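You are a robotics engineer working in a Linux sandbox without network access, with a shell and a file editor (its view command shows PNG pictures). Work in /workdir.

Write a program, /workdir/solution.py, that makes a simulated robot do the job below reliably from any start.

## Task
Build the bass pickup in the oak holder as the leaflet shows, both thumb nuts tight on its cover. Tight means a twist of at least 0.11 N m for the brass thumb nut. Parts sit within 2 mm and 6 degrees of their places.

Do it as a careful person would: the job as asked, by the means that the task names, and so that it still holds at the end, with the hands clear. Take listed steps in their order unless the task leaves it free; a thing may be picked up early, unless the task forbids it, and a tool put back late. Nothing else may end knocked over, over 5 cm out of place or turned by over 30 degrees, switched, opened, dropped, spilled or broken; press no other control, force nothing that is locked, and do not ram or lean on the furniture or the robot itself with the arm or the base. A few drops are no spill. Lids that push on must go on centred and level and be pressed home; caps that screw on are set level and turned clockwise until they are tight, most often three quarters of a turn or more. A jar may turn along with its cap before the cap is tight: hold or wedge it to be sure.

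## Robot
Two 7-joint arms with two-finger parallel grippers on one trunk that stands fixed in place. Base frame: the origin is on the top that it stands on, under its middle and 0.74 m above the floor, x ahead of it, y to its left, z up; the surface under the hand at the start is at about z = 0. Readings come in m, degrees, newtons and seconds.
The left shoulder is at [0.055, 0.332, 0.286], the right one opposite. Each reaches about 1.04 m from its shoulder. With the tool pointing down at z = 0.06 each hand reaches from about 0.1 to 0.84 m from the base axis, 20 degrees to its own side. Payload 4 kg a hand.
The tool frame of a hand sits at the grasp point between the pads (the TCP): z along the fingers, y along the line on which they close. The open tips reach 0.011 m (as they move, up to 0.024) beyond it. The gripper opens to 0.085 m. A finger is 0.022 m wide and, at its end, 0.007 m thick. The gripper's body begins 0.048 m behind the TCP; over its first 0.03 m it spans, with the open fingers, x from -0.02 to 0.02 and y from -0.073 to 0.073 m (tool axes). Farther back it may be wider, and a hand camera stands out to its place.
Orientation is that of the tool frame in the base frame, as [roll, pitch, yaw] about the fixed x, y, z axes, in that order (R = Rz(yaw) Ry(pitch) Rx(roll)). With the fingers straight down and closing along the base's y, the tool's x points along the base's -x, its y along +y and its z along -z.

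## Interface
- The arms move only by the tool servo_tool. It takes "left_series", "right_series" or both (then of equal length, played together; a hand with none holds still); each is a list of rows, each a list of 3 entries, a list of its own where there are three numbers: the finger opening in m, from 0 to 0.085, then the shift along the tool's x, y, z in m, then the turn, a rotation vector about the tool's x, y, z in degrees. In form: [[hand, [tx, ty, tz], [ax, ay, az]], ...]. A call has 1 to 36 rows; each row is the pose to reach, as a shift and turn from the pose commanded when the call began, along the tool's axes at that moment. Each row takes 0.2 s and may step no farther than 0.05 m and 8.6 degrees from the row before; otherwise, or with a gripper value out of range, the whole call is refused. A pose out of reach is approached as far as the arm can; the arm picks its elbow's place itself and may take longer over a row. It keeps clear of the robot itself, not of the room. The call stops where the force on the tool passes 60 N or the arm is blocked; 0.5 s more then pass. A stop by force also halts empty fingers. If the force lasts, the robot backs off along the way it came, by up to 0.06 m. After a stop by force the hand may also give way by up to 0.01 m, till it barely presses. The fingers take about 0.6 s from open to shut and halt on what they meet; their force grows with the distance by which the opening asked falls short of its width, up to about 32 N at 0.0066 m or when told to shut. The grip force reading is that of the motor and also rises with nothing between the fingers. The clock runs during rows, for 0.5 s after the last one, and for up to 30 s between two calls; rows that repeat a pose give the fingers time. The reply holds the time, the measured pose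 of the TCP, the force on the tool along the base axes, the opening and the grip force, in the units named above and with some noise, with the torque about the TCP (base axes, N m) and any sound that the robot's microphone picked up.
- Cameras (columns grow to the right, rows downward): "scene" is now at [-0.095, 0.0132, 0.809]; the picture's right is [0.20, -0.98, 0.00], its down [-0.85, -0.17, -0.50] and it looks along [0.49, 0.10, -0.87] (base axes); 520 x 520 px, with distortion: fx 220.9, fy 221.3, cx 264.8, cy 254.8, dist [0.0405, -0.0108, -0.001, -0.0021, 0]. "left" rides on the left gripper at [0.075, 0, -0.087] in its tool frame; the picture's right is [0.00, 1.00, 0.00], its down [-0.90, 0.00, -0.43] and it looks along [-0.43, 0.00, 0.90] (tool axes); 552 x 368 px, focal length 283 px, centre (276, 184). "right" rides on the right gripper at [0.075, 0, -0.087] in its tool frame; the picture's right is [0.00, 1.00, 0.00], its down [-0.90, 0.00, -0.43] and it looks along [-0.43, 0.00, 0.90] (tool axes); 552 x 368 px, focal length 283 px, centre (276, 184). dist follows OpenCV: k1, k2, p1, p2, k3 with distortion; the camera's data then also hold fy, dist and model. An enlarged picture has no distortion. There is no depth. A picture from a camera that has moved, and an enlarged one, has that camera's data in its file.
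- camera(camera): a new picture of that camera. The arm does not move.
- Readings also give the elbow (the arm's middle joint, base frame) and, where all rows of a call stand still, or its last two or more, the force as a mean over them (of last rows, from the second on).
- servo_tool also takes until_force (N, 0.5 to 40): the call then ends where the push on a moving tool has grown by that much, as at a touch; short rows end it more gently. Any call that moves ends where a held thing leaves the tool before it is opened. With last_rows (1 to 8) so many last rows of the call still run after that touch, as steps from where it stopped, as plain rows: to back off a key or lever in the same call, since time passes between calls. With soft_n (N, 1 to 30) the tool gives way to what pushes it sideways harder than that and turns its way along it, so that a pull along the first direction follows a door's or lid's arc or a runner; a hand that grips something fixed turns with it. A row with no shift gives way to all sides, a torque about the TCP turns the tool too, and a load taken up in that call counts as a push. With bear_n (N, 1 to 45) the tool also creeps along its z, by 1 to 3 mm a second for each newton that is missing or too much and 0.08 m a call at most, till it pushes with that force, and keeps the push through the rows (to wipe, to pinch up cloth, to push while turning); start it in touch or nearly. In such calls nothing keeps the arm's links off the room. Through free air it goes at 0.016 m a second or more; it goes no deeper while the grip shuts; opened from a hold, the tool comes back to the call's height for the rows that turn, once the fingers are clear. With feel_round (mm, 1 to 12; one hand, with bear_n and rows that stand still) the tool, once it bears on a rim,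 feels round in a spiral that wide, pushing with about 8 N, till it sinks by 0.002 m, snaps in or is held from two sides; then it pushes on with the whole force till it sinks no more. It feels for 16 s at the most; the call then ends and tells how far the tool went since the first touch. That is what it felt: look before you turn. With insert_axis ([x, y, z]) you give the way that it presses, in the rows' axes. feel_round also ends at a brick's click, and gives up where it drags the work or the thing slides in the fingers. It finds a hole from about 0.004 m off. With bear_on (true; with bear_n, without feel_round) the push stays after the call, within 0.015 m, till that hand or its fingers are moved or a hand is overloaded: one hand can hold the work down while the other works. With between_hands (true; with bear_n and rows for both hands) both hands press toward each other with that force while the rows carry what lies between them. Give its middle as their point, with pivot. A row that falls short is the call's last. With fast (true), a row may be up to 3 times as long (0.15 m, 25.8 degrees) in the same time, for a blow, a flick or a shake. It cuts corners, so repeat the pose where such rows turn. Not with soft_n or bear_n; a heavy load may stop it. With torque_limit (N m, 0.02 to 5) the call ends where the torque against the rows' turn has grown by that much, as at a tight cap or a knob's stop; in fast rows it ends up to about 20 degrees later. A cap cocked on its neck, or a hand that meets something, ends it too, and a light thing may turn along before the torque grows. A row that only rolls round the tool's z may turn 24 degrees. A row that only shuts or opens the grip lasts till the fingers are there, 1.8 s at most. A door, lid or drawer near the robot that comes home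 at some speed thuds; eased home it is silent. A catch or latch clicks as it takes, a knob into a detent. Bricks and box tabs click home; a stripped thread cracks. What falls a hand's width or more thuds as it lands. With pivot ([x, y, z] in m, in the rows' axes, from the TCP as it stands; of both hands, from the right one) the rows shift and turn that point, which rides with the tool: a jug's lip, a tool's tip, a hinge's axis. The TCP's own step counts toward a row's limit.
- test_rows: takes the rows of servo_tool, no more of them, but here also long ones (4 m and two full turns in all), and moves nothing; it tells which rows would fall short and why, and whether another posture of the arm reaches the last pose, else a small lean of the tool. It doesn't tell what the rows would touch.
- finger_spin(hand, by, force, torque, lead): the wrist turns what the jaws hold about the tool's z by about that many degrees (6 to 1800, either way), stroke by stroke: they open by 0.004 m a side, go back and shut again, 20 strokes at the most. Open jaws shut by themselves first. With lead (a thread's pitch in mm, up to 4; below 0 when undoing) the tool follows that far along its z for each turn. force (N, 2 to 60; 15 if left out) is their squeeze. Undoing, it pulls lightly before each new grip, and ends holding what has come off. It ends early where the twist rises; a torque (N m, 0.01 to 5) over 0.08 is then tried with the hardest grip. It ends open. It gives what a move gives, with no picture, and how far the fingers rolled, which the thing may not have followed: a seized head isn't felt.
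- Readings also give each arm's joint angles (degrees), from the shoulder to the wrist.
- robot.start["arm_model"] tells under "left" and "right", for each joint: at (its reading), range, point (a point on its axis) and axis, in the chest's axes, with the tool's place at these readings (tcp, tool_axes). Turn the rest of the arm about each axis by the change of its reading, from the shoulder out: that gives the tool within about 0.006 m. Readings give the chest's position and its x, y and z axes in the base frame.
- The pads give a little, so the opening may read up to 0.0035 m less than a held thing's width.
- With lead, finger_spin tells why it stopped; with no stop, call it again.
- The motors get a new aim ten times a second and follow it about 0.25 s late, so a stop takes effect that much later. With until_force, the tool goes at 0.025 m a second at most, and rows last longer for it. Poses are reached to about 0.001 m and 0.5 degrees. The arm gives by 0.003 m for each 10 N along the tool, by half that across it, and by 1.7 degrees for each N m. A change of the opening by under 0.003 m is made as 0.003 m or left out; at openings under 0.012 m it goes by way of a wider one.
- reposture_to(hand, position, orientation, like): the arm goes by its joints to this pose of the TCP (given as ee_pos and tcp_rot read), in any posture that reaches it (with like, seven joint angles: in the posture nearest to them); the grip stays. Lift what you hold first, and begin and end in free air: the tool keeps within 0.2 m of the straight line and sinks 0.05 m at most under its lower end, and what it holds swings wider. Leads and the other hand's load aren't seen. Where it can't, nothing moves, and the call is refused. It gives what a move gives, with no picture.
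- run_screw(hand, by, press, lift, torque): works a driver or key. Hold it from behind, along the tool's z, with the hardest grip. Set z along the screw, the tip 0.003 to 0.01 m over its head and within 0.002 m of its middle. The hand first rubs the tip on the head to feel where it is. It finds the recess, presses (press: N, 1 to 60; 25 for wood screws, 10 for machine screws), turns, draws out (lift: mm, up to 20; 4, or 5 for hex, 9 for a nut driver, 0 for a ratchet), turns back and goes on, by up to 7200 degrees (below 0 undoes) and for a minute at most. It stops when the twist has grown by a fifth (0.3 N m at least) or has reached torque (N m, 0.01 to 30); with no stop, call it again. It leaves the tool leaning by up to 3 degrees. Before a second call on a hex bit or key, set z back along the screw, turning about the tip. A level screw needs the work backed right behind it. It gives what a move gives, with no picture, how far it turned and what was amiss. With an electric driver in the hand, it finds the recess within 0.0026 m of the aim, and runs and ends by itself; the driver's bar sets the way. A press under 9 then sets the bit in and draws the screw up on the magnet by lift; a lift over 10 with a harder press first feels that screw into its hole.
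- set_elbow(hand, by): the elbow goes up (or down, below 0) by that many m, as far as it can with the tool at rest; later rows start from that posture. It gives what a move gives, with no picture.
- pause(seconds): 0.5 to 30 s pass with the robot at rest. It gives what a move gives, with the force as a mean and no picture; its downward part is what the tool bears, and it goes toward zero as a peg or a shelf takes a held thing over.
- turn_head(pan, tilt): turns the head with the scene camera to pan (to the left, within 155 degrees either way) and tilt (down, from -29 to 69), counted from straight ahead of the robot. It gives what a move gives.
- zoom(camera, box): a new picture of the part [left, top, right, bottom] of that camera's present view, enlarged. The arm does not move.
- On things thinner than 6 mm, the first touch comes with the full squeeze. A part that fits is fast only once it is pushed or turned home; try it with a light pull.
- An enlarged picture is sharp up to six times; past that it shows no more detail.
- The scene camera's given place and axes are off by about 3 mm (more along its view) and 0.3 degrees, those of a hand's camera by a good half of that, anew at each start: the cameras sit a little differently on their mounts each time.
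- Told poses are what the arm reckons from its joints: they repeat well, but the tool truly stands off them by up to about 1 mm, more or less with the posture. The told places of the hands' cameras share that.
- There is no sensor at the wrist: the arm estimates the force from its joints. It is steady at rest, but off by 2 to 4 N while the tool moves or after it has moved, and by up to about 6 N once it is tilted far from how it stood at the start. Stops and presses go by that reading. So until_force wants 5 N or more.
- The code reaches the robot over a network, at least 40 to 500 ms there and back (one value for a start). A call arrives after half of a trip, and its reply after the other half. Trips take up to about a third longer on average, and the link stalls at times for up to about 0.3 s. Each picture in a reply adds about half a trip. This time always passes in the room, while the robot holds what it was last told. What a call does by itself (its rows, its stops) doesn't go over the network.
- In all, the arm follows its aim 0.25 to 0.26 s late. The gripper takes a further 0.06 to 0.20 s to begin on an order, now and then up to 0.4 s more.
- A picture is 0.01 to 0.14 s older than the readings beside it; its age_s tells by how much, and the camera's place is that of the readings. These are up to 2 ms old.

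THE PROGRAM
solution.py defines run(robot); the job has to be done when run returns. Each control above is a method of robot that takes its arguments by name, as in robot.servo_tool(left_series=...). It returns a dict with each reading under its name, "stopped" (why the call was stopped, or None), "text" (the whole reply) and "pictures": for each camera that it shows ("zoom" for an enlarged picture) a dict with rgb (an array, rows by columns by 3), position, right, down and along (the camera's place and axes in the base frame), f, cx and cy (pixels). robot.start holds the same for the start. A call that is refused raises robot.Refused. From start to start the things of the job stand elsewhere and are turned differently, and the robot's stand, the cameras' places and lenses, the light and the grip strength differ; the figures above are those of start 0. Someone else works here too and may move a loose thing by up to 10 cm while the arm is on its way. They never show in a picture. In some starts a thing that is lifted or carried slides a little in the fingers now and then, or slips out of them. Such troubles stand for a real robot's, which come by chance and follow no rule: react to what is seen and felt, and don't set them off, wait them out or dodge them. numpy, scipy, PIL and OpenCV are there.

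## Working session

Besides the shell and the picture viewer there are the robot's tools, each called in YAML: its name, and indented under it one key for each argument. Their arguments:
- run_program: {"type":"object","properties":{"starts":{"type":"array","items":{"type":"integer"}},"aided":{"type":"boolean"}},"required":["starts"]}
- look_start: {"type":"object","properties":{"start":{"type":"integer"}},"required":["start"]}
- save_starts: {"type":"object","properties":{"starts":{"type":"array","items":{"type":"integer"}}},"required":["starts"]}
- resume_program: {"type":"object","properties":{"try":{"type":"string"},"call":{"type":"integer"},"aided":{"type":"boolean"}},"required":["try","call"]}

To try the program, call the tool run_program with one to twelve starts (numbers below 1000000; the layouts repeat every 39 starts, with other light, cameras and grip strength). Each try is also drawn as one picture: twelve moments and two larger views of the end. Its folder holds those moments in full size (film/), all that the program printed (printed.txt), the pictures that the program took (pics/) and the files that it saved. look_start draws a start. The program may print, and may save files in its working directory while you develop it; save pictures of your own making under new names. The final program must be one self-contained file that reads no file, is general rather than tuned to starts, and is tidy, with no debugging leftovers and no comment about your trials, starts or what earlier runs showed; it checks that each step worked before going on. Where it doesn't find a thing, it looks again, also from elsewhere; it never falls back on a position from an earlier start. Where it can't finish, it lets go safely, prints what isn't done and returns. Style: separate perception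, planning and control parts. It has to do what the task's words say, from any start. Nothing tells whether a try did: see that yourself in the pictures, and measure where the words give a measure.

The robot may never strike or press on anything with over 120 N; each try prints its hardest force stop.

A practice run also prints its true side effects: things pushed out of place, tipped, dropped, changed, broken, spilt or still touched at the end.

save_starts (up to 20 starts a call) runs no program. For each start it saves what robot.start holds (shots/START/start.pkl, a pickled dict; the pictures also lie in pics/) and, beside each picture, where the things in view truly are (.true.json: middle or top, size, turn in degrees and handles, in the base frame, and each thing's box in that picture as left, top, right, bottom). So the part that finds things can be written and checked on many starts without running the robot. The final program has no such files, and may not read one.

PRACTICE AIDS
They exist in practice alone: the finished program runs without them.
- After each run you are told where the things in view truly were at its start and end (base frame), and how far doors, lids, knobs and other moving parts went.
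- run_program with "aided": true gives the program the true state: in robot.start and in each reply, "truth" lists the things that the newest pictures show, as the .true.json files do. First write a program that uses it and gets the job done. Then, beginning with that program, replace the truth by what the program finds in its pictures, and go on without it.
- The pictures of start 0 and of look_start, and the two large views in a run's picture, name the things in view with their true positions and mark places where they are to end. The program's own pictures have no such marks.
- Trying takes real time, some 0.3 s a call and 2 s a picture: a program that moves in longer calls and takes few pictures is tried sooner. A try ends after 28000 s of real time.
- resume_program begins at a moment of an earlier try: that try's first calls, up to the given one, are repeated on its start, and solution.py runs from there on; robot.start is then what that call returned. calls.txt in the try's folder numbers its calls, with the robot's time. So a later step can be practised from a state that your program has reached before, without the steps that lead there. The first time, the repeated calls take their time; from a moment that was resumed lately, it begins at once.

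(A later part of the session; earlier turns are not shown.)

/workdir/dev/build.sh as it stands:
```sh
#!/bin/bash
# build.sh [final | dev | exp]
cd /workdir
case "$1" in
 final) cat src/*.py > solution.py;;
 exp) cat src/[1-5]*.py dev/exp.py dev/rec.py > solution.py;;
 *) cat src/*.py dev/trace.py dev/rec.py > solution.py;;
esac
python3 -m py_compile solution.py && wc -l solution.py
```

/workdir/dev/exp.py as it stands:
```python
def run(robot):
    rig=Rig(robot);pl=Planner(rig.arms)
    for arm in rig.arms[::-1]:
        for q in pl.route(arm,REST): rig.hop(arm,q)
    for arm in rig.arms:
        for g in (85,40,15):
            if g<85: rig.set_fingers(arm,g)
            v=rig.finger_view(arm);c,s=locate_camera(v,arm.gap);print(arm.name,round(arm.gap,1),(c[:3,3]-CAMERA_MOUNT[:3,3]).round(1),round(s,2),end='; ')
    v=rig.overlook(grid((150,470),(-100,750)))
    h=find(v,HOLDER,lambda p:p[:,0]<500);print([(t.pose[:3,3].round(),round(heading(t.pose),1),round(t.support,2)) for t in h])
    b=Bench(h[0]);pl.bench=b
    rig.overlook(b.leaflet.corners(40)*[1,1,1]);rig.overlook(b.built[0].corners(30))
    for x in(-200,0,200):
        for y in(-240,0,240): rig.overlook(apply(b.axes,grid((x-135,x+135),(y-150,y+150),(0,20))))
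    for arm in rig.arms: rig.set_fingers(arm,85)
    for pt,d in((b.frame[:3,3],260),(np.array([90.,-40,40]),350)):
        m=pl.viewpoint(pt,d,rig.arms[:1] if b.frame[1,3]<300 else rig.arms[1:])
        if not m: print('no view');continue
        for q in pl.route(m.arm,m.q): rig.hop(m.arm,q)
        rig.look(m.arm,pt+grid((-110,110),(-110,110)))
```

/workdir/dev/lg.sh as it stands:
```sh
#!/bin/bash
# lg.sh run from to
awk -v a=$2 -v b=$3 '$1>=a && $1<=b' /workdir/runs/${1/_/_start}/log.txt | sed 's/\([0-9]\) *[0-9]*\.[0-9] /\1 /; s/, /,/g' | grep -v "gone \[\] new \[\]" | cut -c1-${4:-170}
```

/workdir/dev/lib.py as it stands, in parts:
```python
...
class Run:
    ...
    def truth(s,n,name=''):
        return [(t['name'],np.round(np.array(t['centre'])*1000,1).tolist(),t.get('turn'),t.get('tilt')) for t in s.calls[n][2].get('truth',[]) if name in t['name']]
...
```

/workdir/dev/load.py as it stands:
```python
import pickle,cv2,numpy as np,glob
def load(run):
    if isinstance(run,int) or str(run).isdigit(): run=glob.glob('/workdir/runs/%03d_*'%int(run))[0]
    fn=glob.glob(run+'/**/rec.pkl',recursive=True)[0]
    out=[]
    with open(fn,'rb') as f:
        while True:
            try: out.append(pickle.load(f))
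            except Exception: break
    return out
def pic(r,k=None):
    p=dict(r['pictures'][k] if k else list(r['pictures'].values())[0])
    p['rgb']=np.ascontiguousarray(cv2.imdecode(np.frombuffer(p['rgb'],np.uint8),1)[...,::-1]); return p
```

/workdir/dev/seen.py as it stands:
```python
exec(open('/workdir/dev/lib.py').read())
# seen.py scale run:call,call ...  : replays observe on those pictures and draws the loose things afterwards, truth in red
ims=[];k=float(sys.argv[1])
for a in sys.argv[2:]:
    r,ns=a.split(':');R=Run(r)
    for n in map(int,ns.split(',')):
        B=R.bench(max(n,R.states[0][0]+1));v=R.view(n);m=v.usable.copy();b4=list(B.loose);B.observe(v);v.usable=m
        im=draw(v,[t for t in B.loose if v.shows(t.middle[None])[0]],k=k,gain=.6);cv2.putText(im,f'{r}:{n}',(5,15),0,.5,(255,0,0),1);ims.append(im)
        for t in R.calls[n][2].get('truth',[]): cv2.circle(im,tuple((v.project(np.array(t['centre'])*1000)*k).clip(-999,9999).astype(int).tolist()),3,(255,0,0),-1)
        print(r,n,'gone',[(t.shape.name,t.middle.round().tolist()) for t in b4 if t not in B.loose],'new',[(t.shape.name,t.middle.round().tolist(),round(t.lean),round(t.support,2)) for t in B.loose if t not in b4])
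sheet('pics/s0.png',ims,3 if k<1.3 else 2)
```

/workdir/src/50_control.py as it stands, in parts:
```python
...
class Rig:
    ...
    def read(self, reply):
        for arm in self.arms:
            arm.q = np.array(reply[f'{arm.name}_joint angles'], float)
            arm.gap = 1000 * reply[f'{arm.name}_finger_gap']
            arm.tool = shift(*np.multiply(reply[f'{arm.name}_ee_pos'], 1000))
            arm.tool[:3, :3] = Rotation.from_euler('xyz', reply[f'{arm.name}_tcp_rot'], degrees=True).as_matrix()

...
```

```bash
cd /workdir; export OMP_NUM_THREADS=1 OPENBLAS_NUM_THREADS=1; cat dev/seemiss.py; python3 - <<'E'
import pickle,numpy as np
res=pickle.load(open('/tmp/res.pkl','rb'))
print([(r[0],r[1],r[2][-4:],r[6].round().astype(int).tolist(),round(float(r[5]),2)) for r in res if r[3]=='false'])
E
```

```text
exec(open('/workdir/dev/lib.py').read())
res=[r for r in pickle.load(open('/tmp/res.pkl','rb')) if r[3]=='miss' or r[3]=='false' and (not r[7] or r[5]<.6)];RR={};ims=[];seen=set()
for rn,n,name,kind,s,su,c,*_ in res:
    key=(rn,name,kind,tuple((c/15).round()))
    if key in seen: continue
    seen.add(key);R=RR.get(rn) or RR.setdefault(rn,Run(rn));v=R.view(n,False);u=v.project(c);k=(2.6 if SH[name].round else 1.2)/s
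    im=cv2.warpAffine(v.rgb,np.array([[k,0,80-k*u[0]],[0,k,80-k*u[1]]]),(160,160),flags=cv2.INTER_CUBIC);cv2.putText(im,'%s:%d %s %s %.2f'%(rn[1:],n,name[-4:],kind[0],su),(2,10),0,.38,(255,0,0),1);cv2.putText(im,str(c.round().astype(int)),(2,155),0,.38,(255,0,0),1);ims.append(im)
sheet('pics/s0.png',ims[:40],10)
[('018_0', 13, 'gnet', [214, 17, 3], 0.57), ('018_0', 13, ' nut', [238, -183, 6], 0.65), ('018_0', 90, ' nut', [147, 299, 6], 0.71), ('018_0', 146, 'pole', [337, 184, 9], 0.59), ('018_0', 287, ' nut', [243, -183, 6], 0.77), ('018_0', 388, ' nut', [146, 299, 6], 0.74), ('018_0', 447, ' nut', [242, -182, 6], 0.73), ('018_0', 503, ' nut', [243, -183, 6], 0.65), ('018_0', 503, 'pole', [238, -13, 24], 0.61), ('018_0', 576, ' nut', [146, 299, 6], 0.75), ('018_0', 658, ' nut', [146, 299, 6], 0.69), ('018_6', 13, 'pole', [264, 445, 20], 0.93), ('018_6', 13, 'pole', [230, 389, 21], 0.66), ('018_6', 13, 'pole', [264, 386, 20], 0.89), ('018_6', 13, 'pole', [264, 416, 20], 0.86), ('018_6', 13, 'pole', [229, 327, 20], 0.88), ('018_6', 13, 'pole', [264, 327, 21], 0.84), ('018_6', 13, 'pole', [228, 356, 21], 0.87), ('018_6', 13, 'pole', [264, 357, 20], 0.95), ('018_6', 19, 'pole', [264, 445, 21], 1.2), ('018_6', 19, 'pole', [288, 264, 28], 0.55), ('018_6', 19, 'pole', [264, 416, 20], 1.01), ('018_6', 19, 'pole', [229, 386, 20], 0.7), ('018_6', 19, 'pole', [229, 357, 20], 0.76), ('018_6', 19, 'pole', [264, 357, 20], 0.97), ('018_6', 19, 'pole', [264, 386, 20], 0.94), ('018_6', 19, 'pole', [264, 327, 20], 0.95), ('018_6', 19, 'pole', [229, 327, 20], 0.77), ('018_10', 13, 'pole', [272, 283, 21], 1.09), ('018_10', 13, 'pole', [272, 253, 21], 1.17), ('018_10', 13, 'pole', [272, 223, 21], 0.93), ('018_10', 13, 'pole', [236, 223, 21], 0.94), ('018_10', 13, 'pole', [236, 253, 21], 1.02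), ('018_10', 13, 'pole', [237, 285, 21], 0.91), ('018_10', 13, 'pole', [209, -85, 9], 0.53), ('018_10', 19, 'pole', [314, 168, 28], 0.77), ('018_10', 278, 'pole', [322, 65, 22], 0.58), ('018_10', 471, ' nut', [424, 291, 6], 0.7), ('018_19', 13, 'pole', [346, 200, 19], 0.55), ('018_20', 13, 'pole', [226, 381, 20], 0.86), ('018_20', 13, 'pole', [31, 480, 9], 0.44), ('018_20', 19, 'pole', [226, 381, 20], 1.11), ('018_20', 19, 'pole', [31, 480, 9], 0.51), ('018_24', 13, ' nut', [384, 230, 6], 0.66), ('018_24', 13, ' nut', [122, 273, 6], 0.66), ('018_24', 19, ' nut', [384, 230, 6], 0.71), ('018_24', 19, ' nut', [122, 273, 6], 0.78), ('018_24', 43, ' nut', [386, 234, 6], 0.7), ('018_24', 218, ' nut', [386, 235, 6], 0.66), ('018_24', 371, ' nut', [122, 277, 6], 0.64), ('018_29', 13, 'pole', [226, 360, 9], 0.51), ('018_29', 19, 'pole', [209, 364, 10], 0.46), ('018_29', 19, 'pole', [227, 360, 9], 0.54)]
```

```bash
cd /workdir; export OMP_NUM_THREADS=1 OPENBLAS_NUM_THREADS=1; python3 dev/seen.py 1 018_10:13,19 018_6:13 | cut -c1-300
```

```text
018_10 13 gone [('pole', [225.0, 25.0, 5.0]), ('thumb nut', [270.0, 103.0, 6.0]), ('pole', [224.0, 49.0, 10.0]), ('pole', [222.0, 68.0, 10.0]), ('pole', [221.0, 86.0, 10.0]), ('pole', [219.0, 104.0, 10.0]), ('pole', [232.0, 32.0, 10.0]), ('pole', [172.0, 132.0, 9.0]), ('pole', [156.0, 177.0, 9.0]), 
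018_10 19 gone [('pole', [435.0, 30.0, 9.0]), ('pole', [338.0, -25.0, 8.0])] new [('magnet', [393.0, -93.0, 3.0], 0, np.float64(1.0)), ('pole', [435.0, 20.0, 9.0], 0, np.float64(0.74))]
018_6 13 gone [('pole', [301.0, 274.0, 9.0]), ('pole', [203.0, 251.0, 9.0]), ('pole', [359.0, 418.0, 10.0]), ('pole', [320.0, 347.0, 9.0]), ('pole', [395.0, 407.0, 9.0]), ('pole', [432.0, 355.0, 9.0]), ('thumb nut', [418.0, 322.0, 6.0])] new [('thumb nut', [408.0, 319.0, 6.0], 0, np.float64(0.59)), 
```

View /workdir/pics/s0.png

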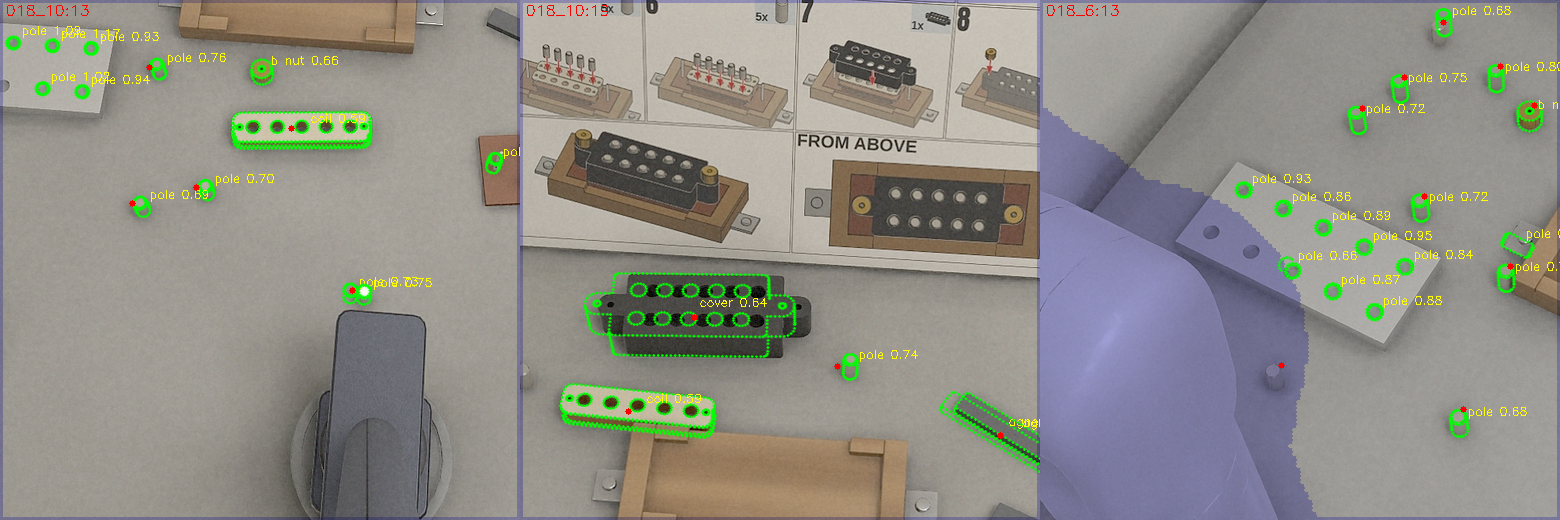

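```bash
cd /workdir; dev/build.sh dev; cat dev/stats.py | head -40
```

```text
2243 solution.py
import glob,re,sys,collections,numpy as np
ins=collections.defaultdict(list);held=collections.defaultdict(list);reg=[];insp=collections.defaultdict(list);hs=collections.defaultdict(list)
for d in sorted(sum((glob.glob('/workdir/runs/%s_start*'%a) for a in sys.argv[1:]),[])):
    low=[];H=[]
    for l in open(d+'/log.txt'):
        w=l.split()
        if w[2]=='bring': low=[]
        if w[2]=='lower': low.append(float(w[3]))
        if w[2]=='held': H.append((eval(l[l.index('['):l.index(']')+1]),float(w[-1][1:])))
        if w[2]=='register': reg.append(float(w[3][1:]))
        if w[2]=='insert':
            k=re.sub(r'(far|near|left|right) | \d','',' '.join(w[3:-1]));ins[k].append((len(low),low[-1],w[-1],d[-7:].split('start')[-1]+':'+w[0]))
            held[k]+=[h[0] for h in H];hs[k]+=[h[1] for h in H];H=[]
        if w[2]=='inspect': last=(w[3],eval(l[l.index('['):l.index(']')+1]),float(w[-1][1:]),d.split('start')[-1]+':'+w[0]);insp['all'].append(last)
np.set_printoptions(precision=2,suppress=True)
for k,v in ins.items():
    print(k.ljust(10),len(v),'end',np.percentile([x[1] for x in v],[0,50,100]),'retries',[(x[3],x[0],x[2][0]) for x in v if x[0]>2][:14])
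    print('     held mean',np.mean(held[k],0),'sd',np.std(held[k],0),'s',np.percentile(hs[k],[0,5,50]))
print('register',np.percentile(reg,[0,2,10,50]),'low',sum(r<=.3 for r in reg),len(reg))
print('inspect',len(insp['all']),[x[1:] for x in insp['all'] if x[0]=='False'][:12])
```

run_program:
  starts: [0,2,12,17,18,19,20,29,1,4,7,27]
  aided: true

```text
start 0: the program ran to its end; ended at 1442 s after 501 calls; force stops 0; side effects: none; picture: runs/021_start0/film.png
truly, at the start (base frame, m): pickup base plate middle [0.435, 0.107, 0.019], turned -110.0 degrees; bar magnet middle [0.21, 0.035, 0.003], turned -63.0 degrees; wound coil middle [0.139, 0.186, 0.007], turned -84.0 degrees; bar magnet middle [0.535, -0.226, 0.003], turned 123.0 degrees; wound coil middle [0.541, 0.365, 0.007], turned -73.0 degrees; steel pole middle [0.353, 0.367, 0.01], turned 124.0 degrees; steel pole middle [0.229, -0.016, 0.005], turned -155.0 degrees; steel pole middle [0.407, 0.223, 0.01], turned 45.0 degrees; steel pole middle [0.224, 0.171, 0.01], turned 97.0 degrees; steel pole middle [0.469, -0.044, 0.01], turned -91.0 degrees; steel pole middle [0.394, 0.364, 0.01], turned -124.0 degrees; steel pole middle [0.329, 0.238, 0.01], turned 164.0 degrees; steel pole middle [0.239, 0.141, 0.01], turned 56.0 degrees; steel pole middle [0.173, 0.38, 0.01], turned -134.0 degrees; steel pole middle [0.373, 0.29, 0.01], turned 69.0 degrees; pickup cover middle [0.402, -0.153, 0.012], turned -40.0 degrees
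truly, at the end (base frame, m): pickup base plate middle [0.334, 0.077, 0.035], turned -90.0 degrees; bar magnet middle [0.346, 0.077, 0.024], turned -90.0 degrees; wound coil middle [0.346, 0.076, 0.035], turned 90.0 degrees; bar magnet middle [0.322, 0.077, 0.024], turned 90.0 degrees; wound coil middle [0.322, 0.076, 0.035], turned -90.0 degrees; steel pole middle [0.322, 0.076, 0.037], turned 146.0 degrees; steel pole middle [0.322, 0.094, 0.037], turned 113.0 degrees; steel pole middle [0.346, 0.076, 0.037], turned 34.0 degrees; steel pole middle [0.323, 0.058, 0.037], turned -11.0 degrees; steel pole middle [0.346, 0.094, 0.037], turned -57.0 degrees; steel pole middle [0.323, 0.04, 0.037], turned -148.0 degrees; steel pole middle [0.346, 0.058, 0.037], turned 147.0 degrees; steel pole middle [0.347, 0.04, 0.037], turned 169.0 degrees; steel pole middle [0.323, 0.112, 0.037], turned 168.0 degrees; steel pole middle [0.346, 0.112, 0.037], turned 34.0 degrees; pickup cover middle [0.335, 0.076, 0.033], turned -91.0 degrees
The pickup is built and both thumb nuts are tight.
setbacks:  (0)
real time 1249 cpu 117

start 2: the program ran to its end; ended at 2113 s after 832 calls; force stops 0; side effects: none; picture: runs/021_start2/film.png
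truly, at the start (base frame, m): pickup base plate middle [0.436, -0.105, 0.019], turned 111.0 degrees; bar magnet middle [0.448, 0.124, 0.003], turned 164.0 degrees; wound coil middle [0.426, 0.051, 0.007], turned 156.0 degrees; bar magnet middle [0.48, -0.255, 0.003], turned 18.0 degrees; wound coil middle [0.48, 0.373, 0.007], turned -138.0 degrees; steel pole middle [0.423, 0.253, 0.01], turned -176.0 degrees; steel pole middle [0.336, 0.315, 0.01], turned 94.0 degrees; steel pole middle [0.19, 0.232, 0.01], turned -170.0 degrees; steel pole middle [0.381, 0.188, 0.01], turned 85.0 degrees; steel pole middle [0.246, 0.101, 0.01], turned -161.0 degrees; steel pole middle [0.451, 0.142, 0.005], turned 162.0 degrees; steel pole middle [0.249, 0.07, 0.01], turned -102.0 degrees; steel pole middle [0.368, 0.327, 0.01], turned 39.0 degrees; steel pole middle [0.337, 0.219, 0.01], turned -156.0 degrees; pickup cover middle [0.245, -0.157, 0.012], turned -102.0 degrees; brass thumb nut middle [0.21, 0.128, 0.006], turned 141.0 degrees
truly, at the end (base frame, m): pickup base plate middle [0.334, 0.077, 0.035], turned 90.0 degrees; bar magnet middle [0.322, 0.077, 0.024], turned 89.0 degrees; wound coil middle [0.322, 0.077, 0.035], turned 90.0 degrees; wound coil middle [0.346, 0.077, 0.035], turned 90.0 degrees; steel pole middle [0.321, 0.041, 0.037], turned 169.0 degrees; steel pole middle [0.321, 0.059, 0.037], turned 33.0 degrees; steel pole middle [0.322, 0.095, 0.037], turned -102.0 degrees; steel pole middle [0.346, 0.077, 0.037], turned 74.0 degrees; steel pole middle [0.345, 0.059, 0.037], turned -147.0 degrees; steel pole middle [0.323, 0.113, 0.037], turned 111.0 degrees; steel pole middle [0.345, 0.041, 0.037], turned -79.0 degrees; steel pole middle [0.322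, 0.077, 0.037], turned 10.0 degrees; steel pole middle [0.346, 0.095, 0.037], turned 168.0 degrees; pickup cover middle [0.334, 0.077, 0.033], turned -90.0 degrees; brass thumb nut middle [0.334, 0.013, 0.051], turned -33.0 degrees; brass thumb nut middle [0.312, 0.279, 0.007], turned -163.0 degrees
Giving up: the left thumb nut could not be put in: no thumb nut is to be found.
Not done: left thumb nut.
setbacks: 84 fingers did not get hold of coil; 111 coil has gone from its place; 296 fingers did not get hold of pole (22)
real time 1527 cpu 160

start 12: the program ran to its end; ended at 2084 s after 913 calls; force stops 0; side effects: none; picture: runs/021_start12/film.png
truly, at the start (base frame, m): pickup base plate middle [0.161, 0.113, 0.019], turned 88.0 degrees; bar magnet middle [0.475, 0.368, 0.003], turned 82.0 degrees; wound coil middle [0.061, 0.478, 0.007], turned -85.0 degrees; bar magnet middle [0.404, 0.116, 0.003], turned 69.0 degrees; wound coil middle [0.402, 0.448, 0.007], turned -89.0 degrees; steel pole middle [0.323, 0.504, 0.01], turned -146.0 degrees; steel pole middle [0.451, 0.291, 0.01], turned 150.0 degrees; steel pole middle [0.223, 0.34, 0.01], turned 136.0 degrees; steel pole middle [0.447, 0.205, 0.01], turned -122.0 degrees; steel pole middle [0.442, 0.57, 0.01], turned -77.0 degrees; steel pole middle [0.252, 0.388, 0.01], turned -67.0 degrees; steel pole middle [0.448, 0.249, 0.01], turned -158.0 degrees; steel pole middle [0.451, 0.342, 0.005], turned 84.0 degrees; pickup cover middle [0.291, 0.031, 0.012], turned 80.0 degrees; brass thumb nut middle [0.269, 0.162, 0.006], turned -161.0 degrees; brass thumb nut middle [0.39, 0.22, 0.006], turned -113.0 degrees
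truly, at the end (base frame, m): pickup base plate middle [0.334, 0.278, 0.035], turned 90.0 degrees; bar magnet middle [0.323, 0.278, 0.024], turned 90.0 degrees; wound coil middle [0.323, 0.278, 0.035], turned -90.0 degrees; bar magnet middle [0.347, 0.278, 0.024], turned 90.0 degrees; wound coil middle [0.347, 0.278, 0.035], turned -90.0 degrees; steel pole middle [0.347, 0.296, 0.037], turned -168.0 degrees; steel pole middle [0.347, 0.26, 0.037], turned 135.0 degrees; steel pole middle [0.323, 0.242, 0.037], turned -169.0 degrees; steel pole middle [0.347, 0.278, 0.037], turned -88.0 degrees; steel pole middle [0.347, 0.314, 0.037], turned -102.0 degrees; steel pole middle [0.323, 0.26, 0.037], turned -59.0 degrees; steel pole middle [0.347, 0.242, 0.037], turned 156.0 degrees; steel pole middle [0.352, 0.496, 0.005], turned -60.0 degrees; pickup cover middle [0.291, 0.031, 0.012], turned 80.0 degrees; brass thumb nut middle [0.269, 0.162, 0.006], turned -161.0 degrees; brass thumb nut middle [0.374, 0.037, 0.006], turned -143.0 degrees
Giving up: the near pole 5 could not be put in: the fingers did not get hold of the pole.
Not done: near pole 5, cover, right thumb nut, left thumb nut.
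setbacks: 122 pole cannot be got at; 126 fingers did not get hold of pole; 130 pole has gone from its place (12)
real time 1476 cpu 296

start 17: the program ran to its end; ended at 1019 s after 432 calls; force stops 0; side effects: none; picture: runs/021_start17/film.png
truly, at the start (base frame, m): pickup base plate middle [0.135, 0.008, 0.019], turned -79.0 degrees; bar magnet middle [0.246, 0.029, 0.003], turned -49.0 degrees; wound coil middle [0.143, 0.2, 0.007], turned 168.0 degrees; bar magnet middle [0.472, -0.21, 0.003], turned -140.0 degrees; wound coil middle [0.424, -0.039, 0.007], turned 77.0 degrees; steel pole middle [0.427, 0.281, 0.01], turned 121.0 degrees; steel pole middle [0.346, 0.232, 0.01], turned 144.0 degrees; steel pole middle [0.432, 0.106, 0.01], turned 71.0 degrees; steel pole middle [0.412, 0.147, 0.01], turned 66.0 degrees; steel pole middle [0.441, 0.208, 0.01], turned -128.0 degrees; steel pole middle [0.471, 0.128, 0.01], turned -167.0 degrees; steel pole middle [0.385, 0.32, 0.01], turned -95.0 degrees; steel pole middle [0.432, 0.053, 0.01], turned -57.0 degrees; pickup cover middle [0.283, -0.115, 0.012], turned -105.0 degrees; brass thumb nut middle [0.364, 0.28, 0.006], turned 45.0 degrees; brass thumb nut middle [0.475, 0.096, 0.006], turned -160.0 degrees
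truly, at the end (base frame, m): pickup base plate middle [0.333, 0.078, 0.035], turned -90.0 degrees; wound coil middle [0.322, 0.078, 0.035], turned -90.0 degrees; wound coil middle [0.346, 0.078, 0.035], turned 90.0 degrees; steel pole middle [0.322, 0.078, 0.037], turned 12.0 degrees; steel pole middle [0.346, 0.114, 0.037], turned 148.0 degrees; steel pole middle [0.346, 0.042, 0.037], turned 169.0 degrees; steel pole middle [0.345, 0.06, 0.037], turned 78.0 degrees; steel pole middle [0.321, 0.042, 0.037], turned -114.0 degrees; steel pole middle [0.346, 0.096, 0.037], turned -141.0 degrees; steel pole middle [0.322, 0.096, 0.037], turned -125.0 degrees; steel pole middle [0.476, -0.003, 0.005], turned -73.0 degrees; pickup cover middle [0.283, -0.115, 0.012], turned -105.0 degrees; brass thumb nut middle [0.364, 0.28, 0.006], turned 45.0 degrees; brass thumb nut middle [0.475, 0.096, 0.006], turned -160.0 degrees
Giving up: the near pole 5 could not be put in: the fingers did not get hold of the pole.
Not done: near pole 5, cover, right thumb nut, left thumb nut.
setbacks: 69 right arm was stopped on its way; 69 magnet has slipped out of fingers; 290 fingers did not get hold of pole (14)
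real time 834 cpu 128

start 18: the program ran to its end; ended at 450 s after 172 calls; force stops 0; side effects: none; picture: runs/021_start18/film.png
truly, at the start (base frame, m): pickup base plate middle [0.193, -0.054, 0.019], turned 60.0 degrees; bar magnet middle [0.399, 0.177, 0.003], turned -140.0 degrees; wound coil middle [0.079, 0.458, 0.007], turned -148.0 degrees; bar magnet middle [0.333, 0.068, 0.003], turned -101.0 degrees; wound coil middle [0.385, 0.306, 0.007], turned 167.0 degrees; steel pole middle [0.3, 0.406, 0.01], turned 32.0 degrees; steel pole middle [0.413, 0.419, 0.01], turned 157.0 degrees; steel pole middle [0.335, 0.366, 0.01], turned 12.0 degrees; steel pole middle [0.275, 0.369, 0.01], turned -90.0 degrees; steel pole middle [0.157, 0.271, 0.01], turned 150.0 degrees; steel pole middle [0.225, 0.235, 0.01], turned -22.0 degrees; steel pole middle [0.269, 0.505, 0.01], turned 128.0 degrees; steel pole middle [0.228, 0.072, 0.01], turned -29.0 degrees; pickup cover middle [0.415, -0.116, 0.012], turned -142.0 degrees; brass thumb nut middle [0.44, 0.061, 0.006], turned -44.0 degrees; brass thumb nut middle [0.162, 0.152, 0.006], turned 138.0 degrees
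truly, at the end (base frame, m): pickup base plate middle [0.284, 0.178, 0.035], turned 90.0 degrees; bar magnet middle [0.296, 0.178, 0.024], turned -90.0 degrees; wound coil middle [0.079, 0.458, 0.007], turned -148.0 degrees; bar magnet middle [0.329, -0.017, 0.003], turned -101.0 degrees; wound coil middle [0.385, 0.306, 0.007], turned 167.0 degrees; steel pole middle [0.3, 0.406, 0.01], turned 32.0 degrees; steel pole middle [0.413, 0.419, 0.01], turned 157.0 degrees; steel pole middle [0.335, 0.366, 0.01], turned 12.0 degrees; steel pole middle [0.275, 0.369, 0.01], turned -90.0 degrees; steel pole middle [0.157, 0.271, 0.01], turned 150.0 degrees; steel pole middle [0.225, 0.235, 0.01], turned -22.0 degrees; steel pole middle [0.269, 0.505, 0.01], turned 128.0 degrees; steel pole middle [0.228, 0.072, 0.01], turned -29.0 degrees; pickup cover middle [0.415, -0.116, 0.012], turned -142.0 degrees; brass thumb nut middle [0.44, 0.061, 0.006], turned -44.0 degrees; brass thumb nut middle [0.162, 0.152, 0.006], turned 138.0 degrees
Giving up: the near magnet could not be put in: the fingers did not get hold of the magnet.
Not done: near magnet, far coil, near coil, far pole 1, far pole 2, far pole 3, far pole 4, far pole 5, near pole 1, near pole 2, near pole 3, near pole 4, near pole 5, cover, right thumb nut, left thumb nut.
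setbacks: 78 fingers did not get hold of magnet; 86 fingers did not get hold of magnet; 94 fingers did not get hold of magnet (12)
real time 593 cpu 113

start 19: the program ran to its end; ended at 2106 s after 710 calls; force stops 0; side effects: none; picture: runs/021_start19/film.png
truly, at the start (base frame, m): pickup base plate middle [0.164, -0.17, 0.019], turned -151.0 degrees; bar magnet middle [0.416, 0.016, 0.003], turned -93.0 degrees; wound coil middle [0.388, 0.175, 0.007], turned 153.0 degrees; bar magnet middle [0.364, -0.111, 0.003], turned 121.0 degrees; wound coil middle [0.431, 0.392, 0.007], turned -35.0 degrees; steel pole middle [0.353, 0.413, 0.01], turned 157.0 degrees; steel pole middle [0.383, 0.113, 0.01], turned 29.0 degrees; steel pole middle [0.265, 0.234, 0.006], turned 87.0 degrees; steel pole middle [0.353, 0.088, 0.01], turned -31.0 degrees; steel pole middle [0.366, -0.017, 0.01], turned -146.0 degrees; pickup cover middle [0.289, -0.093, 0.012], turned -90.0 degrees; pickup leaflet middle [0.561, 0.11, 0.133], turned -93.0 degrees; pole block middle [0.209, 0.342, 0.006], turned -90.0 degrees; burnt valve middle [0.246, -0.301, 0.063], turned -105.0 degrees; scrap tray middle [0.379, -0.331, 0.015], turned -90.0 degrees; output valve middle [0.192, -0.301, 0.063], turned -62.0 degrees
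truly, at the end (base frame, m): pickup base plate middle [0.284, 0.127, 0.035], turned -90.0 degrees; bar magnet middle [0.296, 0.127, 0.024], turned -90.0 degrees; wound coil middle [0.296, 0.127, 0.035], turned 89.0 degrees; wound coil middle [0.272, 0.128, 0.035], turned -90.0 degrees; steel pole middle [0.273, 0.146, 0.037], turned 169.0 degrees; steel pole middle [0.273, 0.11, 0.037], turned 109.0 degrees; steel pole middle [0.273, 0.128, 0.037], turned -172.0 degrees; steel pole middle [0.297, 0.146, 0.037], turned 33.0 degrees; steel pole middle [0.296, 0.11, 0.037], turned 10.0 degrees; steel pole middle [0.273, 0.164, 0.037], turned 174.0 degrees; steel pole middle [0.297, 0.128, 0.037], turned 11.0 degrees; steel pole middle [0.296, 0.092, 0.037], turned -98.0 degrees; steel pole middle [0.297, 0.164, 0.037], turned -147.0 degrees; pickup cover middle [0.285, 0.127, 0.033], turned -91.0 degrees; brass thumb nut middle [0.284, 0.191, 0.051], turned 111.0 degrees
The pickup is built and both thumb nuts are tight.
setbacks: 291 pole has gone from its place; 293 pole cannot be got at; 299 fingers did not get hold of pole (18)
real time 1639 cpu 211

start 20: the program ran to its end; ended at 2101 s after 921 calls; force stops 0; side effects: none; picture: runs/021_start20/film.png
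truly, at the start (base frame, m): pickup base plate middle [0.112, -0.082, 0.019], turned -180.0 degrees; bar magnet middle [0.185, 0.225, 0.003], turned -45.0 degrees; wound coil middle [0.047, 0.442, 0.007], turned 127.0 degrees; bar magnet middle [0.384, 0.059, 0.003], turned -49.0 degrees; wound coil middle [0.443, 0.513, 0.007], turned 38.0 degrees; steel pole middle [0.391, 0.298, 0.01], turned 85.0 degrees; steel pole middle [0.332, 0.524, 0.01], turned 1.0 degrees; steel pole middle [0.269, 0.058, 0.01], turned -103.0 degrees; steel pole middle [0.34, 0.377, 0.01], turned 6.0 degrees; steel pole middle [0.427, 0.354, 0.01], turned -162.0 degrees; steel pole middle [0.342, 0.277, 0.01], turned -35.0 degrees; pickup cover middle [0.274, -0.051, 0.012], turned 112.0 degrees; brass thumb nut middle [0.359, 0.334, 0.006], turned -159.0 degrees; pickup leaflet middle [0.57, 0.225, 0.133], turned -90.0 degrees; pole block middle [0.209, 0.442, 0.006], turned -90.0 degrees; burnt valve middle [0.246, -0.201, 0.063], turned -105.0 degrees
truly, at the end (base frame, m): pickup base plate middle [0.283, 0.228, 0.035], turned 90.0 degrees; wound coil middle [0.271, 0.228, 0.035], turned 90.0 degrees; wound coil middle [0.295, 0.228, 0.035], turned -90.0 degrees; steel pole middle [0.184, 0.167, 0.005], turned -60.0 degrees; steel pole middle [0.295, 0.21, 0.037], turned 76.0 degrees; steel pole middle [0.271, 0.192, 0.037], turned -33.0 degrees; steel pole middle [0.295, 0.264, 0.037], turned -12.0 degrees; steel pole middle [0.295, 0.246, 0.037], turned -123.0 degrees; steel pole middle [0.295, 0.192, 0.037], turned -123.0 degrees; pickup cover middle [0.274, -0.051, 0.012], turned 112.0 degrees; brass thumb nut middle [0.359, 0.334, 0.006], turned -159.0 degrees
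Giving up: the near pole 5 could not be put in: the fingers did not get hold of the pole.
Not done: near pole 5, cover, right thumb nut, left thumb nut.
setbacks: 387 fingers did not get hold of pole; 390 pole has gone from its place (2)
real time 1436 cpu 268

start 29: the program ran to its end; ended at 1378 s after 522 calls; force stops 0; side effects: none; picture: runs/021_start29/film.png
truly, at the start (base frame, m): pickup base plate middle [0.073, 0.141, 0.019], turned -164.0 degrees; bar magnet middle [0.391, 0.144, 0.003], turned 41.0 degrees; wound coil middle [0.188, 0.366, 0.007], turned -10.0 degrees; bar magnet middle [0.462, 0.122, 0.003], turned 92.0 degrees; wound coil middle [0.451, 0.316, 0.007], turned -102.0 degrees; steel pole middle [0.407, 0.361, 0.01], turned 161.0 degrees; steel pole middle [0.417, 0.453, 0.01], turned -69.0 degrees; steel pole middle [0.458, 0.42, 0.01], turned -26.0 degrees; steel pole middle [0.408, 0.316, 0.01], turned -120.0 degrees; steel pole middle [0.398, 0.199, 0.01], turned -79.0 degrees; pickup cover middle [0.27, 0.086, 0.012], turned -73.0 degrees; pole block middle [0.259, 0.492, 0.006], turned -90.0 degrees; pickup leaflet middle [0.609, 0.307, 0.133], turned -93.0 degrees; burnt valve middle [0.296, -0.151, 0.063], turned -105.0 degrees; output valve middle [0.242, -0.151, 0.063], turned -62.0 degrees; scrap tray middle [0.429, -0.181, 0.015], turned -90.0 degrees
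truly, at the end (base frame, m): pickup base plate middle [0.334, 0.277, 0.035], turned 90.0 degrees; wound coil middle [0.322, 0.277, 0.035], turned -90.0 degrees; wound coil middle [0.347, 0.276, 0.035], turned -90.0 degrees; steel pole middle [0.323, 0.24, 0.037], turned 11.0 degrees; steel pole middle [0.323, 0.276, 0.037], turned -79.0 degrees; steel pole middle [0.323, 0.258, 0.037], turned -36.0 degrees; steel pole middle [0.347, 0.276, 0.037], turned -101.0 degrees; steel pole middle [0.323, 0.312, 0.037], turned -142.0 degrees; steel pole middle [0.323, 0.294, 0.037], turned 79.0 degrees; steel pole middle [0.347, 0.312, 0.037], turned -11.0 degrees; steel pole middle [0.347, 0.294, 0.037], turned -11.0 degrees; pickup cover middle [0.334, 0.276, 0.033], turned -90.0 degrees; brass thumb nut middle [0.335, 0.341, 0.051], turned -147.0 degrees
The pickup is built and both thumb nuts are tight.
setbacks:  (0)
real time 1198 cpu 113

start 1: the program ran to its end; ended at 1280 s after 463 calls; force stops 0; side effects: none; picture: runs/021_start1/film.png
truly, at the start (base frame, m): pickup base plate middle [0.118, -0.078, 0.019], turned 90.0 degrees; bar magnet middle [0.474, -0.067, 0.003], turned -96.0 degrees; wound coil middle [0.444, 0.084, 0.007], turned 32.0 degrees; bar magnet middle [0.532, -0.18, 0.003], turned -107.0 degrees; wound coil middle [0.415, 0.235, 0.007], turned -102.0 degrees; steel pole middle [0.462, 0.247, 0.01], turned 123.0 degrees; steel pole middle [0.263, 0.081, 0.01], turned 129.0 degrees; steel pole middle [0.503, 0.331, 0.01], turned 3.0 degrees; steel pole middle [0.258, 0.135, 0.01], turned 126.0 degrees; steel pole middle [0.346, 0.302, 0.01], turned 114.0 degrees; steel pole middle [0.291, -0.031, 0.01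], turned -112.0 degrees; steel pole middle [0.179, 0.046, 0.01], turned -135.0 degrees; steel pole middle [0.353, 0.238, 0.01], turned 151.0 degrees; pickup cover middle [0.298, -0.138, 0.012], turned -112.0 degrees; brass thumb nut middle [0.19, 0.387, 0.006], turned 122.0 degrees; brass thumb nut middle [0.336, -0.246, 0.006], turned 12.0 degrees
truly, at the end (base frame, m): pickup base plate middle [0.334, 0.078, 0.035], turned 90.0 degrees; bar magnet middle [0.346, 0.077, 0.024], turned -90.0 degrees; wound coil middle [0.347, 0.077, 0.035], turned 90.0 degrees; wound coil middle [0.323, 0.078, 0.035], turned -90.0 degrees; steel pole middle [0.323, 0.114, 0.037], turned -124.0 degrees; steel pole middle [0.323, 0.042, 0.037], turned 101.0 degrees; steel pole middle [0.347, 0.042, 0.037], turned -151.0 degrees; steel pole middle [0.323, 0.078, 0.037], turned -11.0 degrees; steel pole middle [0.347, 0.06, 0.037], turned 105.0 degrees; steel pole middle [0.323, 0.06, 0.037], turned 101.0 degrees; steel pole middle [0.347, 0.078, 0.037], turned -103.0 degrees; steel pole middle [0.347, 0.096, 0.037], turned -124.0 degrees; steel pole middle [0.323, 0.096, 0.037], turned 122.0 degrees; steel pole middle [0.347, 0.113, 0.037], turned 135.0 degrees; pickup cover middle [0.335, 0.077, 0.033], turned -90.0 degrees; brass thumb nut middle [0.334, 0.142, 0.051], turned -155.0 degrees
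The pickup is built and both thumb nuts are tight.
setbacks:  (0)
real time 1156 cpu 100

start 4: the program ran to its end; ended at 1472 s after 497 calls; force stops 0; side effects: none; picture: runs/021_start4/film.png
truly, at the start (base frame, m): pickup base plate middle [0.181, 0.228, 0.019], turned -37.0 degrees; bar magnet middle [0.424, 0.31, 0.003], turned -120.0 degrees; wound coil middle [0.431, 0.497, 0.007], turned -175.0 degrees; bar magnet middle [0.542, 0.239, 0.003], turned -69.0 degrees; wound coil middle [0.375, 0.709, 0.007], turned -11.0 degrees; steel pole middle [0.333, 0.627, 0.01], turned 92.0 degrees; steel pole middle [0.463, 0.557, 0.01], turned -99.0 degrees; steel pole middle [0.259, 0.409, 0.01], turned -81.0 degrees; steel pole middle [0.365, 0.642, 0.01], turned 164.0 degrees; steel pole middle [0.412, 0.658, 0.01], turned 112.0 degrees; steel pole middle [0.399, 0.411, 0.01], turned -75.0 degrees; brass thumb nut middle [0.262, 0.461, 0.006], turned 141.0 degrees; brass thumb nut middle [0.263, 0.508, 0.006], turned -131.0 degrees; burnt valve middle [0.296, 0.049, 0.063], turned -105.0 degrees; burnt valve middle [0.296, -0.015, 0.063], turned -55.0 degrees; output valve middle [0.242, 0.049, 0.063], turned -62.0 degrees
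truly, at the end (base frame, m): pickup base plate middle [0.334, 0.477, 0.035], turned 90.0 degrees; bar magnet middle [0.346, 0.477, 0.024], turned -89.0 degrees; wound coil middle [0.347, 0.477, 0.035], turned -90.0 degrees; bar magnet middle [0.322, 0.477, 0.024], turned -89.0 degrees; wound coil middle [0.323, 0.477, 0.035], turned -90.0 degrees; steel pole middle [0.323, 0.459, 0.037], turned 11.0 degrees; steel pole middle [0.323, 0.495, 0.037], turned -56.0 degrees; steel pole middle [0.347, 0.477, 0.037], turned 101.0 degrees; steel pole middle [0.347, 0.459, 0.037], turned 169.0 degrees; steel pole middle [0.347, 0.495, 0.037], turned -56.0 degrees; steel pole middle [0.323, 0.477, 0.037], turned -34.0 degrees; steel pole middle [0.346, 0.513, 0.037], turned 147.0 degrees; steel pole middle [0.323, 0.513, 0.037], turned -11.0 degrees; steel pole middle [0.323, 0.441, 0.037], turned 79.0 degrees; steel pole middle [0.347, 0.441, 0.037], turned -146.0 degrees; pickup cover middle [0.334, 0.477, 0.033], turned 90.0 degrees
The pickup is built and both thumb nuts are tight.
setbacks: 71 fingers did not get hold of magnet (1)
real time 1284 cpu 119

start 7: the program ran to its end; ended at 826 s after 419 calls; force stops 0; side effects: none; picture: runs/021_start7/film.png
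truly, at the start (base frame, m): pickup base plate middle [0.239, 0.078, 0.019], turned 88.0 degrees; bar magnet middle [0.206, 0.272, 0.003], turned -7.0 degrees; wound coil middle [0.434, 0.356, 0.007], turned 86.0 degrees; bar magnet middle [0.423, 0.147, 0.003], turned -116.0 degrees; wound coil middle [0.167, 0.379, 0.007], turned -51.0 degrees; steel pole middle [0.431, 0.268, 0.01], turned -96.0 degrees; steel pole middle [0.324, 0.546, 0.01], turned 19.0 degrees; steel pole middle [0.36, 0.509, 0.01], turned -124.0 degrees; steel pole middle [0.43, 0.46, 0.01], turned 139.0 degrees; steel pole middle [0.26, 0.212, 0.01], turned 43.0 degrees; steel pole middle [0.365, 0.407, 0.01], turned 148.0 degrees; pickup cover middle [0.359, -0.023, 0.012], turned 173.0 degrees; brass thumb nut middle [0.447, 0.074, 0.006], turned 139.0 degrees; burnt valve middle [0.296, -0.151, 0.063], turned -105.0 degrees; output valve middle [0.242, -0.151, 0.063], turned -62.0 degrees; burnt valve middle [0.296, -0.215, 0.063], turned -55.0 degrees
truly, at the end (base frame, m): pickup base plate middle [0.335, 0.276, 0.035], turned 90.0 degrees; wound coil middle [0.347, 0.276, 0.035], turned 90.0 degrees; bar magnet middle [0.323, 0.277, 0.024], turned -90.0 degrees; wound coil middle [0.323, 0.276, 0.035], turned 90.0 degrees; steel pole middle [0.323, 0.276, 0.037], turned -79.0 degrees; steel pole middle [0.323, 0.258, 0.037], turned -79.0 degrees; steel pole middle [0.347, 0.24, 0.037], turned -154.0 degrees; steel pole middle [0.347, 0.312, 0.037], turned 9.0 degrees; steel pole middle [0.347, 0.294, 0.037], turned -147.0 degrees; steel pole middle [0.347, 0.276, 0.037], turned 124.0 degrees; steel pole middle [0.323, 0.294, 0.037], turned -24.0 degrees; steel pole middle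 [0.323, 0.24, 0.037], turned 123.0 degrees; steel pole middle [0.347, 0.258, 0.037], turned 131.0 degrees; pickup cover middle [0.359, -0.023, 0.012], turned 173.0 degrees
Giving up: the near pole 5 could not be put in: the left arm has no way to its next place.
Not done: near pole 5, cover, right thumb nut, left thumb nut.
setbacks: 323 left arm has no way to its next place; 327 left arm has no way to its next place; 331 left arm has no way to its next place (12)
real time 745 cpu 116

start 27: the program ran to its end; ended at 1672 s after 682 calls; force stops 0; side effects: none; picture: runs/021_start27/film.png
truly, at the start (base frame, m): pickup base plate middle [0.21, 0.285, 0.019], turned 58.0 degrees; bar magnet middle [0.129, 0.674, 0.003], turned 105.0 degrees; wound coil middle [0.35, 0.842, 0.007], turned -94.0 degrees; bar magnet middle [0.436, 0.617, 0.003], turned 70.0 degrees; wound coil middle [0.424, 0.78, 0.007], turned -133.0 degrees; steel pole middle [0.404, 0.703, 0.01], turned 13.0 degrees; steel pole middle [0.223, 0.6, 0.01], turned 39.0 degrees; steel pole middle [0.4, 0.875, 0.01], turned -118.0 degrees; steel pole middle [0.065, 0.766, 0.01], turned -142.0 degrees; steel pole middle [0.146, 0.754, 0.01], turned 35.0 degrees; steel pole middle [0.259, 0.643, 0.01], turned 106.0 degrees; steel pole middle [0.137, 0.633, 0.016], turned -73.0 degrees; steel pole middle [0.339, 0.75, 0.01], turned -111.0 degrees; pickup cover middle [0.326, 0.369, 0.012], turned -97.0 degrees; brass thumb nut middle [0.406, 0.45, 0.006], turned -52.0 degrees; brass thumb nut middle [0.404, 0.406, 0.006], turned -21.0 degrees
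truly, at the end (base frame, m): pickup base plate middle [0.334, 0.577, 0.035], turned -90.0 degrees; bar magnet middle [0.322, 0.576, 0.024], turned 91.0 degrees; wound coil middle [0.322, 0.576, 0.035], turned -90.0 degrees; bar magnet middle [0.346, 0.576, 0.024], turned 91.0 degrees; wound coil middle [0.346, 0.576, 0.035], turned -90.0 degrees; steel pole middle [0.345, 0.612, 0.037], turned -6.0 degrees; steel pole middle [0.345, 0.594, 0.037], turned 12.0 degrees; steel pole middle [0.321, 0.612, 0.037], turned -146.0 degrees; steel pole middle [0.321, 0.594, 0.037], turned 169.0 degrees; steel pole middle [0.345, 0.576, 0.037], turned -101.0 degrees; steel pole middle [0.321, 0.576, 0.037], turned 12.0 degrees; steel pole middle [0.346, 0.558, 0.037], turned 99.0 degrees; steel pole middle [0.322, 0.54, 0.037], turned -82.0 degrees; steel pole middle [0.346, 0.54, 0.037], turned 114.0 degrees; steel pole middle [0.322, 0.558, 0.037], turned 164.0 degrees; pickup cover middle [0.334, 0.576, 0.033], turned -89.0 degrees
The pickup is built and both thumb nuts are tight.
setbacks: 86 magnet cannot be got at; 92 fingers did not get hold of magnet; 100 fingers did not get hold of magnet (20)
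real time 1516 cpu 247
```

```bash
cd /workdir; dev/lg.sh 021_18 70 100 210 | grep -vE "register|held|remeasure"; echo; dev/lg.sh 021_17 335 370 210 | grep -vE "register|held|remeasure"; python3 - <<'E'
exec(open('/workdir/dev/lib.py').read())
R=Run('021_18')
for n in range(74,81):
    c,kw,r=R.calls[n]
    if c=='servo_tool': h='left' if 'left_series' in kw else 'right';print(n,r['stopped'],r[h+'_finger_gap'],r[h+'_force'],r[h+'_ee_pos'],r[h+'_gripper_force'])
    else: print(n,c,R.truth(n,'magnet'))
E
```

```text
  72 inspect True [0.8,0.3,-0.6,-0.7,0.0,-0.2] s0.72
  72 attempt == far magnet done
  72 fetching [magnet@[333.4,68.2,3.2] h79 up1.00 s0.81,Move(left [331.8,60.4,27.3] tilt0 yaw-101 gap31 c5.1)]
  74 fetching [magnet@[333.5,68.2,3.3] h78 up1.00 s0.77,Move(left [331.9,60.3,27.4] tilt0 yaw-102 gap31 c4.3)]
  76 lower -0.3 err [-0.3 -0. ] z 27.1
  78 !! SETBACK near magnet the fingers did not get hold of the magnet
  80 fetching [magnet@[-83.1,-60.0,48.3] h32 up0.86 s0.85,Move(left [-86.2,-67.7,72.2] tilt-20 yaw-112 gap54 c16.7)]
  82 observe gone ['pole@[-95.5,21.3,4.7] h36 up0.00 s0.49'] new ['pole@[-79.9,214.8,4.7] h72 up0.00 s0.68','pole@[216.1,68.4,4.7] h27 up0.00 s0.48']
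  82 fetching [magnet@[-83.1,-60.0,48.3] h32 up0.86 s0.85,Move(left [-86.2,-67.7,72.2] tilt-20 yaw-112 gap54 c15.5)]
  84 lower 0.3 err [-0.3  0.2] z 72.5
  86 !! SETBACK near magnet the fingers did not get hold of the magnet
  88 fetching [None,None]
  88 fetching [magnet@[-83.1,-60.0,48.3] h32 up0.86 s0.85,Move(left [-86.2,-67.7,72.2] tilt-20 yaw-112 gap54 c16.7)]
  90 fetching [magnet@[-83.1,-60.0,48.3] h32 up0.86 s0.85,Move(left [-86.2,-67.7,72.2] tilt-20 yaw-112 gap54 c16.7)]
  92 lower -0.4 err [-0.3 -0.1] z 71.8
  94 !! SETBACK near magnet the fingers did not get hold of the magnet
  96 fetching [None,None]
  96 fetching [magnet@[-83.1,-60.0,48.3] h32 up0.86 s0.85,Move(left [-86.2,-67.7,72.2] tilt-20 yaw-112 gap54 c18.0)]
  98 fetching [magnet@[-83.1,-60.0,48.3] h32 up0.86 s0.85,Move(left [-86.2,-67.7,72.2] tilt-20 yaw-112 gap54 c18.0)]
 100 lower -0.4 err [-0.1 -0. ] z 71.8

 335 lower -0.3 err [0.4 0. ] z 33.4
 337 !! SETBACK near pole 5 the fingers did not get hold of the pole
 342 look_at [[534.4,-100.7,8.0]] -> view
 344 look_at [[234.1,-22.1,8.0]] -> view
 344 fetching [pole@[474.3,-3.3,14.1] h18 up0.00 s0.83,Move(left [453.6,-10.0,33.7] tilt52 yaw18 gap25 c5.6)]
 346 fetching [pole@[474.3,-3.3,14.1] h18 up0.00 s0.81,Move(left [453.6,-10.0,33.7] tilt52 yaw18 gap25 c5.0)]
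 348 lower -0.4 err [-0.3  0.1] z 33.3
 350 !! SETBACK near pole 5 the fingers did not get hold of the pole
 354 look_at [[513.4,119.2,8.0]] -> view
 354 fetching [pole@[479.8,2.2,14.1] h18 up0.00 s0.80,Move(left [464.8,-2.6,36.0] tilt-38 yaw-162 gap25 c10.9)]
 356 fetching [pole@[479.8,2.2,14.1] h18 up0.00 s0.80,Move(left [464.8,-2.6,36.0] tilt-38 yaw-162 gap25 c9.0)]
 358 lower -0.2 err [-0.2  0.4] z 35.8
 360 !! SETBACK near pole 5 the fingers did not get hold of the pole
 365 look_at [[75.0,-222.8,8.0]] -> view
 370 look_at [[52.1,397.1,8.0]] -> view
 370 fetching [pole@[479.8,2.2,14.1] h18 up0.00 s0.80,Move(left [459.1,-4.5,33.7] tilt52 yaw18 gap25 c14.4)]
74 zoom [('bar magnet', [296.0, 178.0, 24.0], None, 0), ('bar magnet', [333.0, 68.0, 3.0], None, 0)]
75 None 0.0307 [1.2, -0.7, 1.0] [0.332, 0.06, 0.099] 0.1
76 None 0.0307 [1.6, 0.0, 1.2] [0.3316, 0.0603, 0.0271] 0.1
77 None 0.0 [1.6, 0.0, 1.2] [0.3316, 0.0604, 0.0269] 29.2
78 None 0.0307 [1.5, 0.0, 1.1] [0.3316, 0.0604, 0.0269] 0.1
79 None 0.0307 [1.1, -1.0, 0.3] [0.3316, 0.0604, 0.0949] 0.0
80 None 0.0851 [1.1, -1.2, 0.5] [0.3317, 0.0604, 0.0952] 0.2
```

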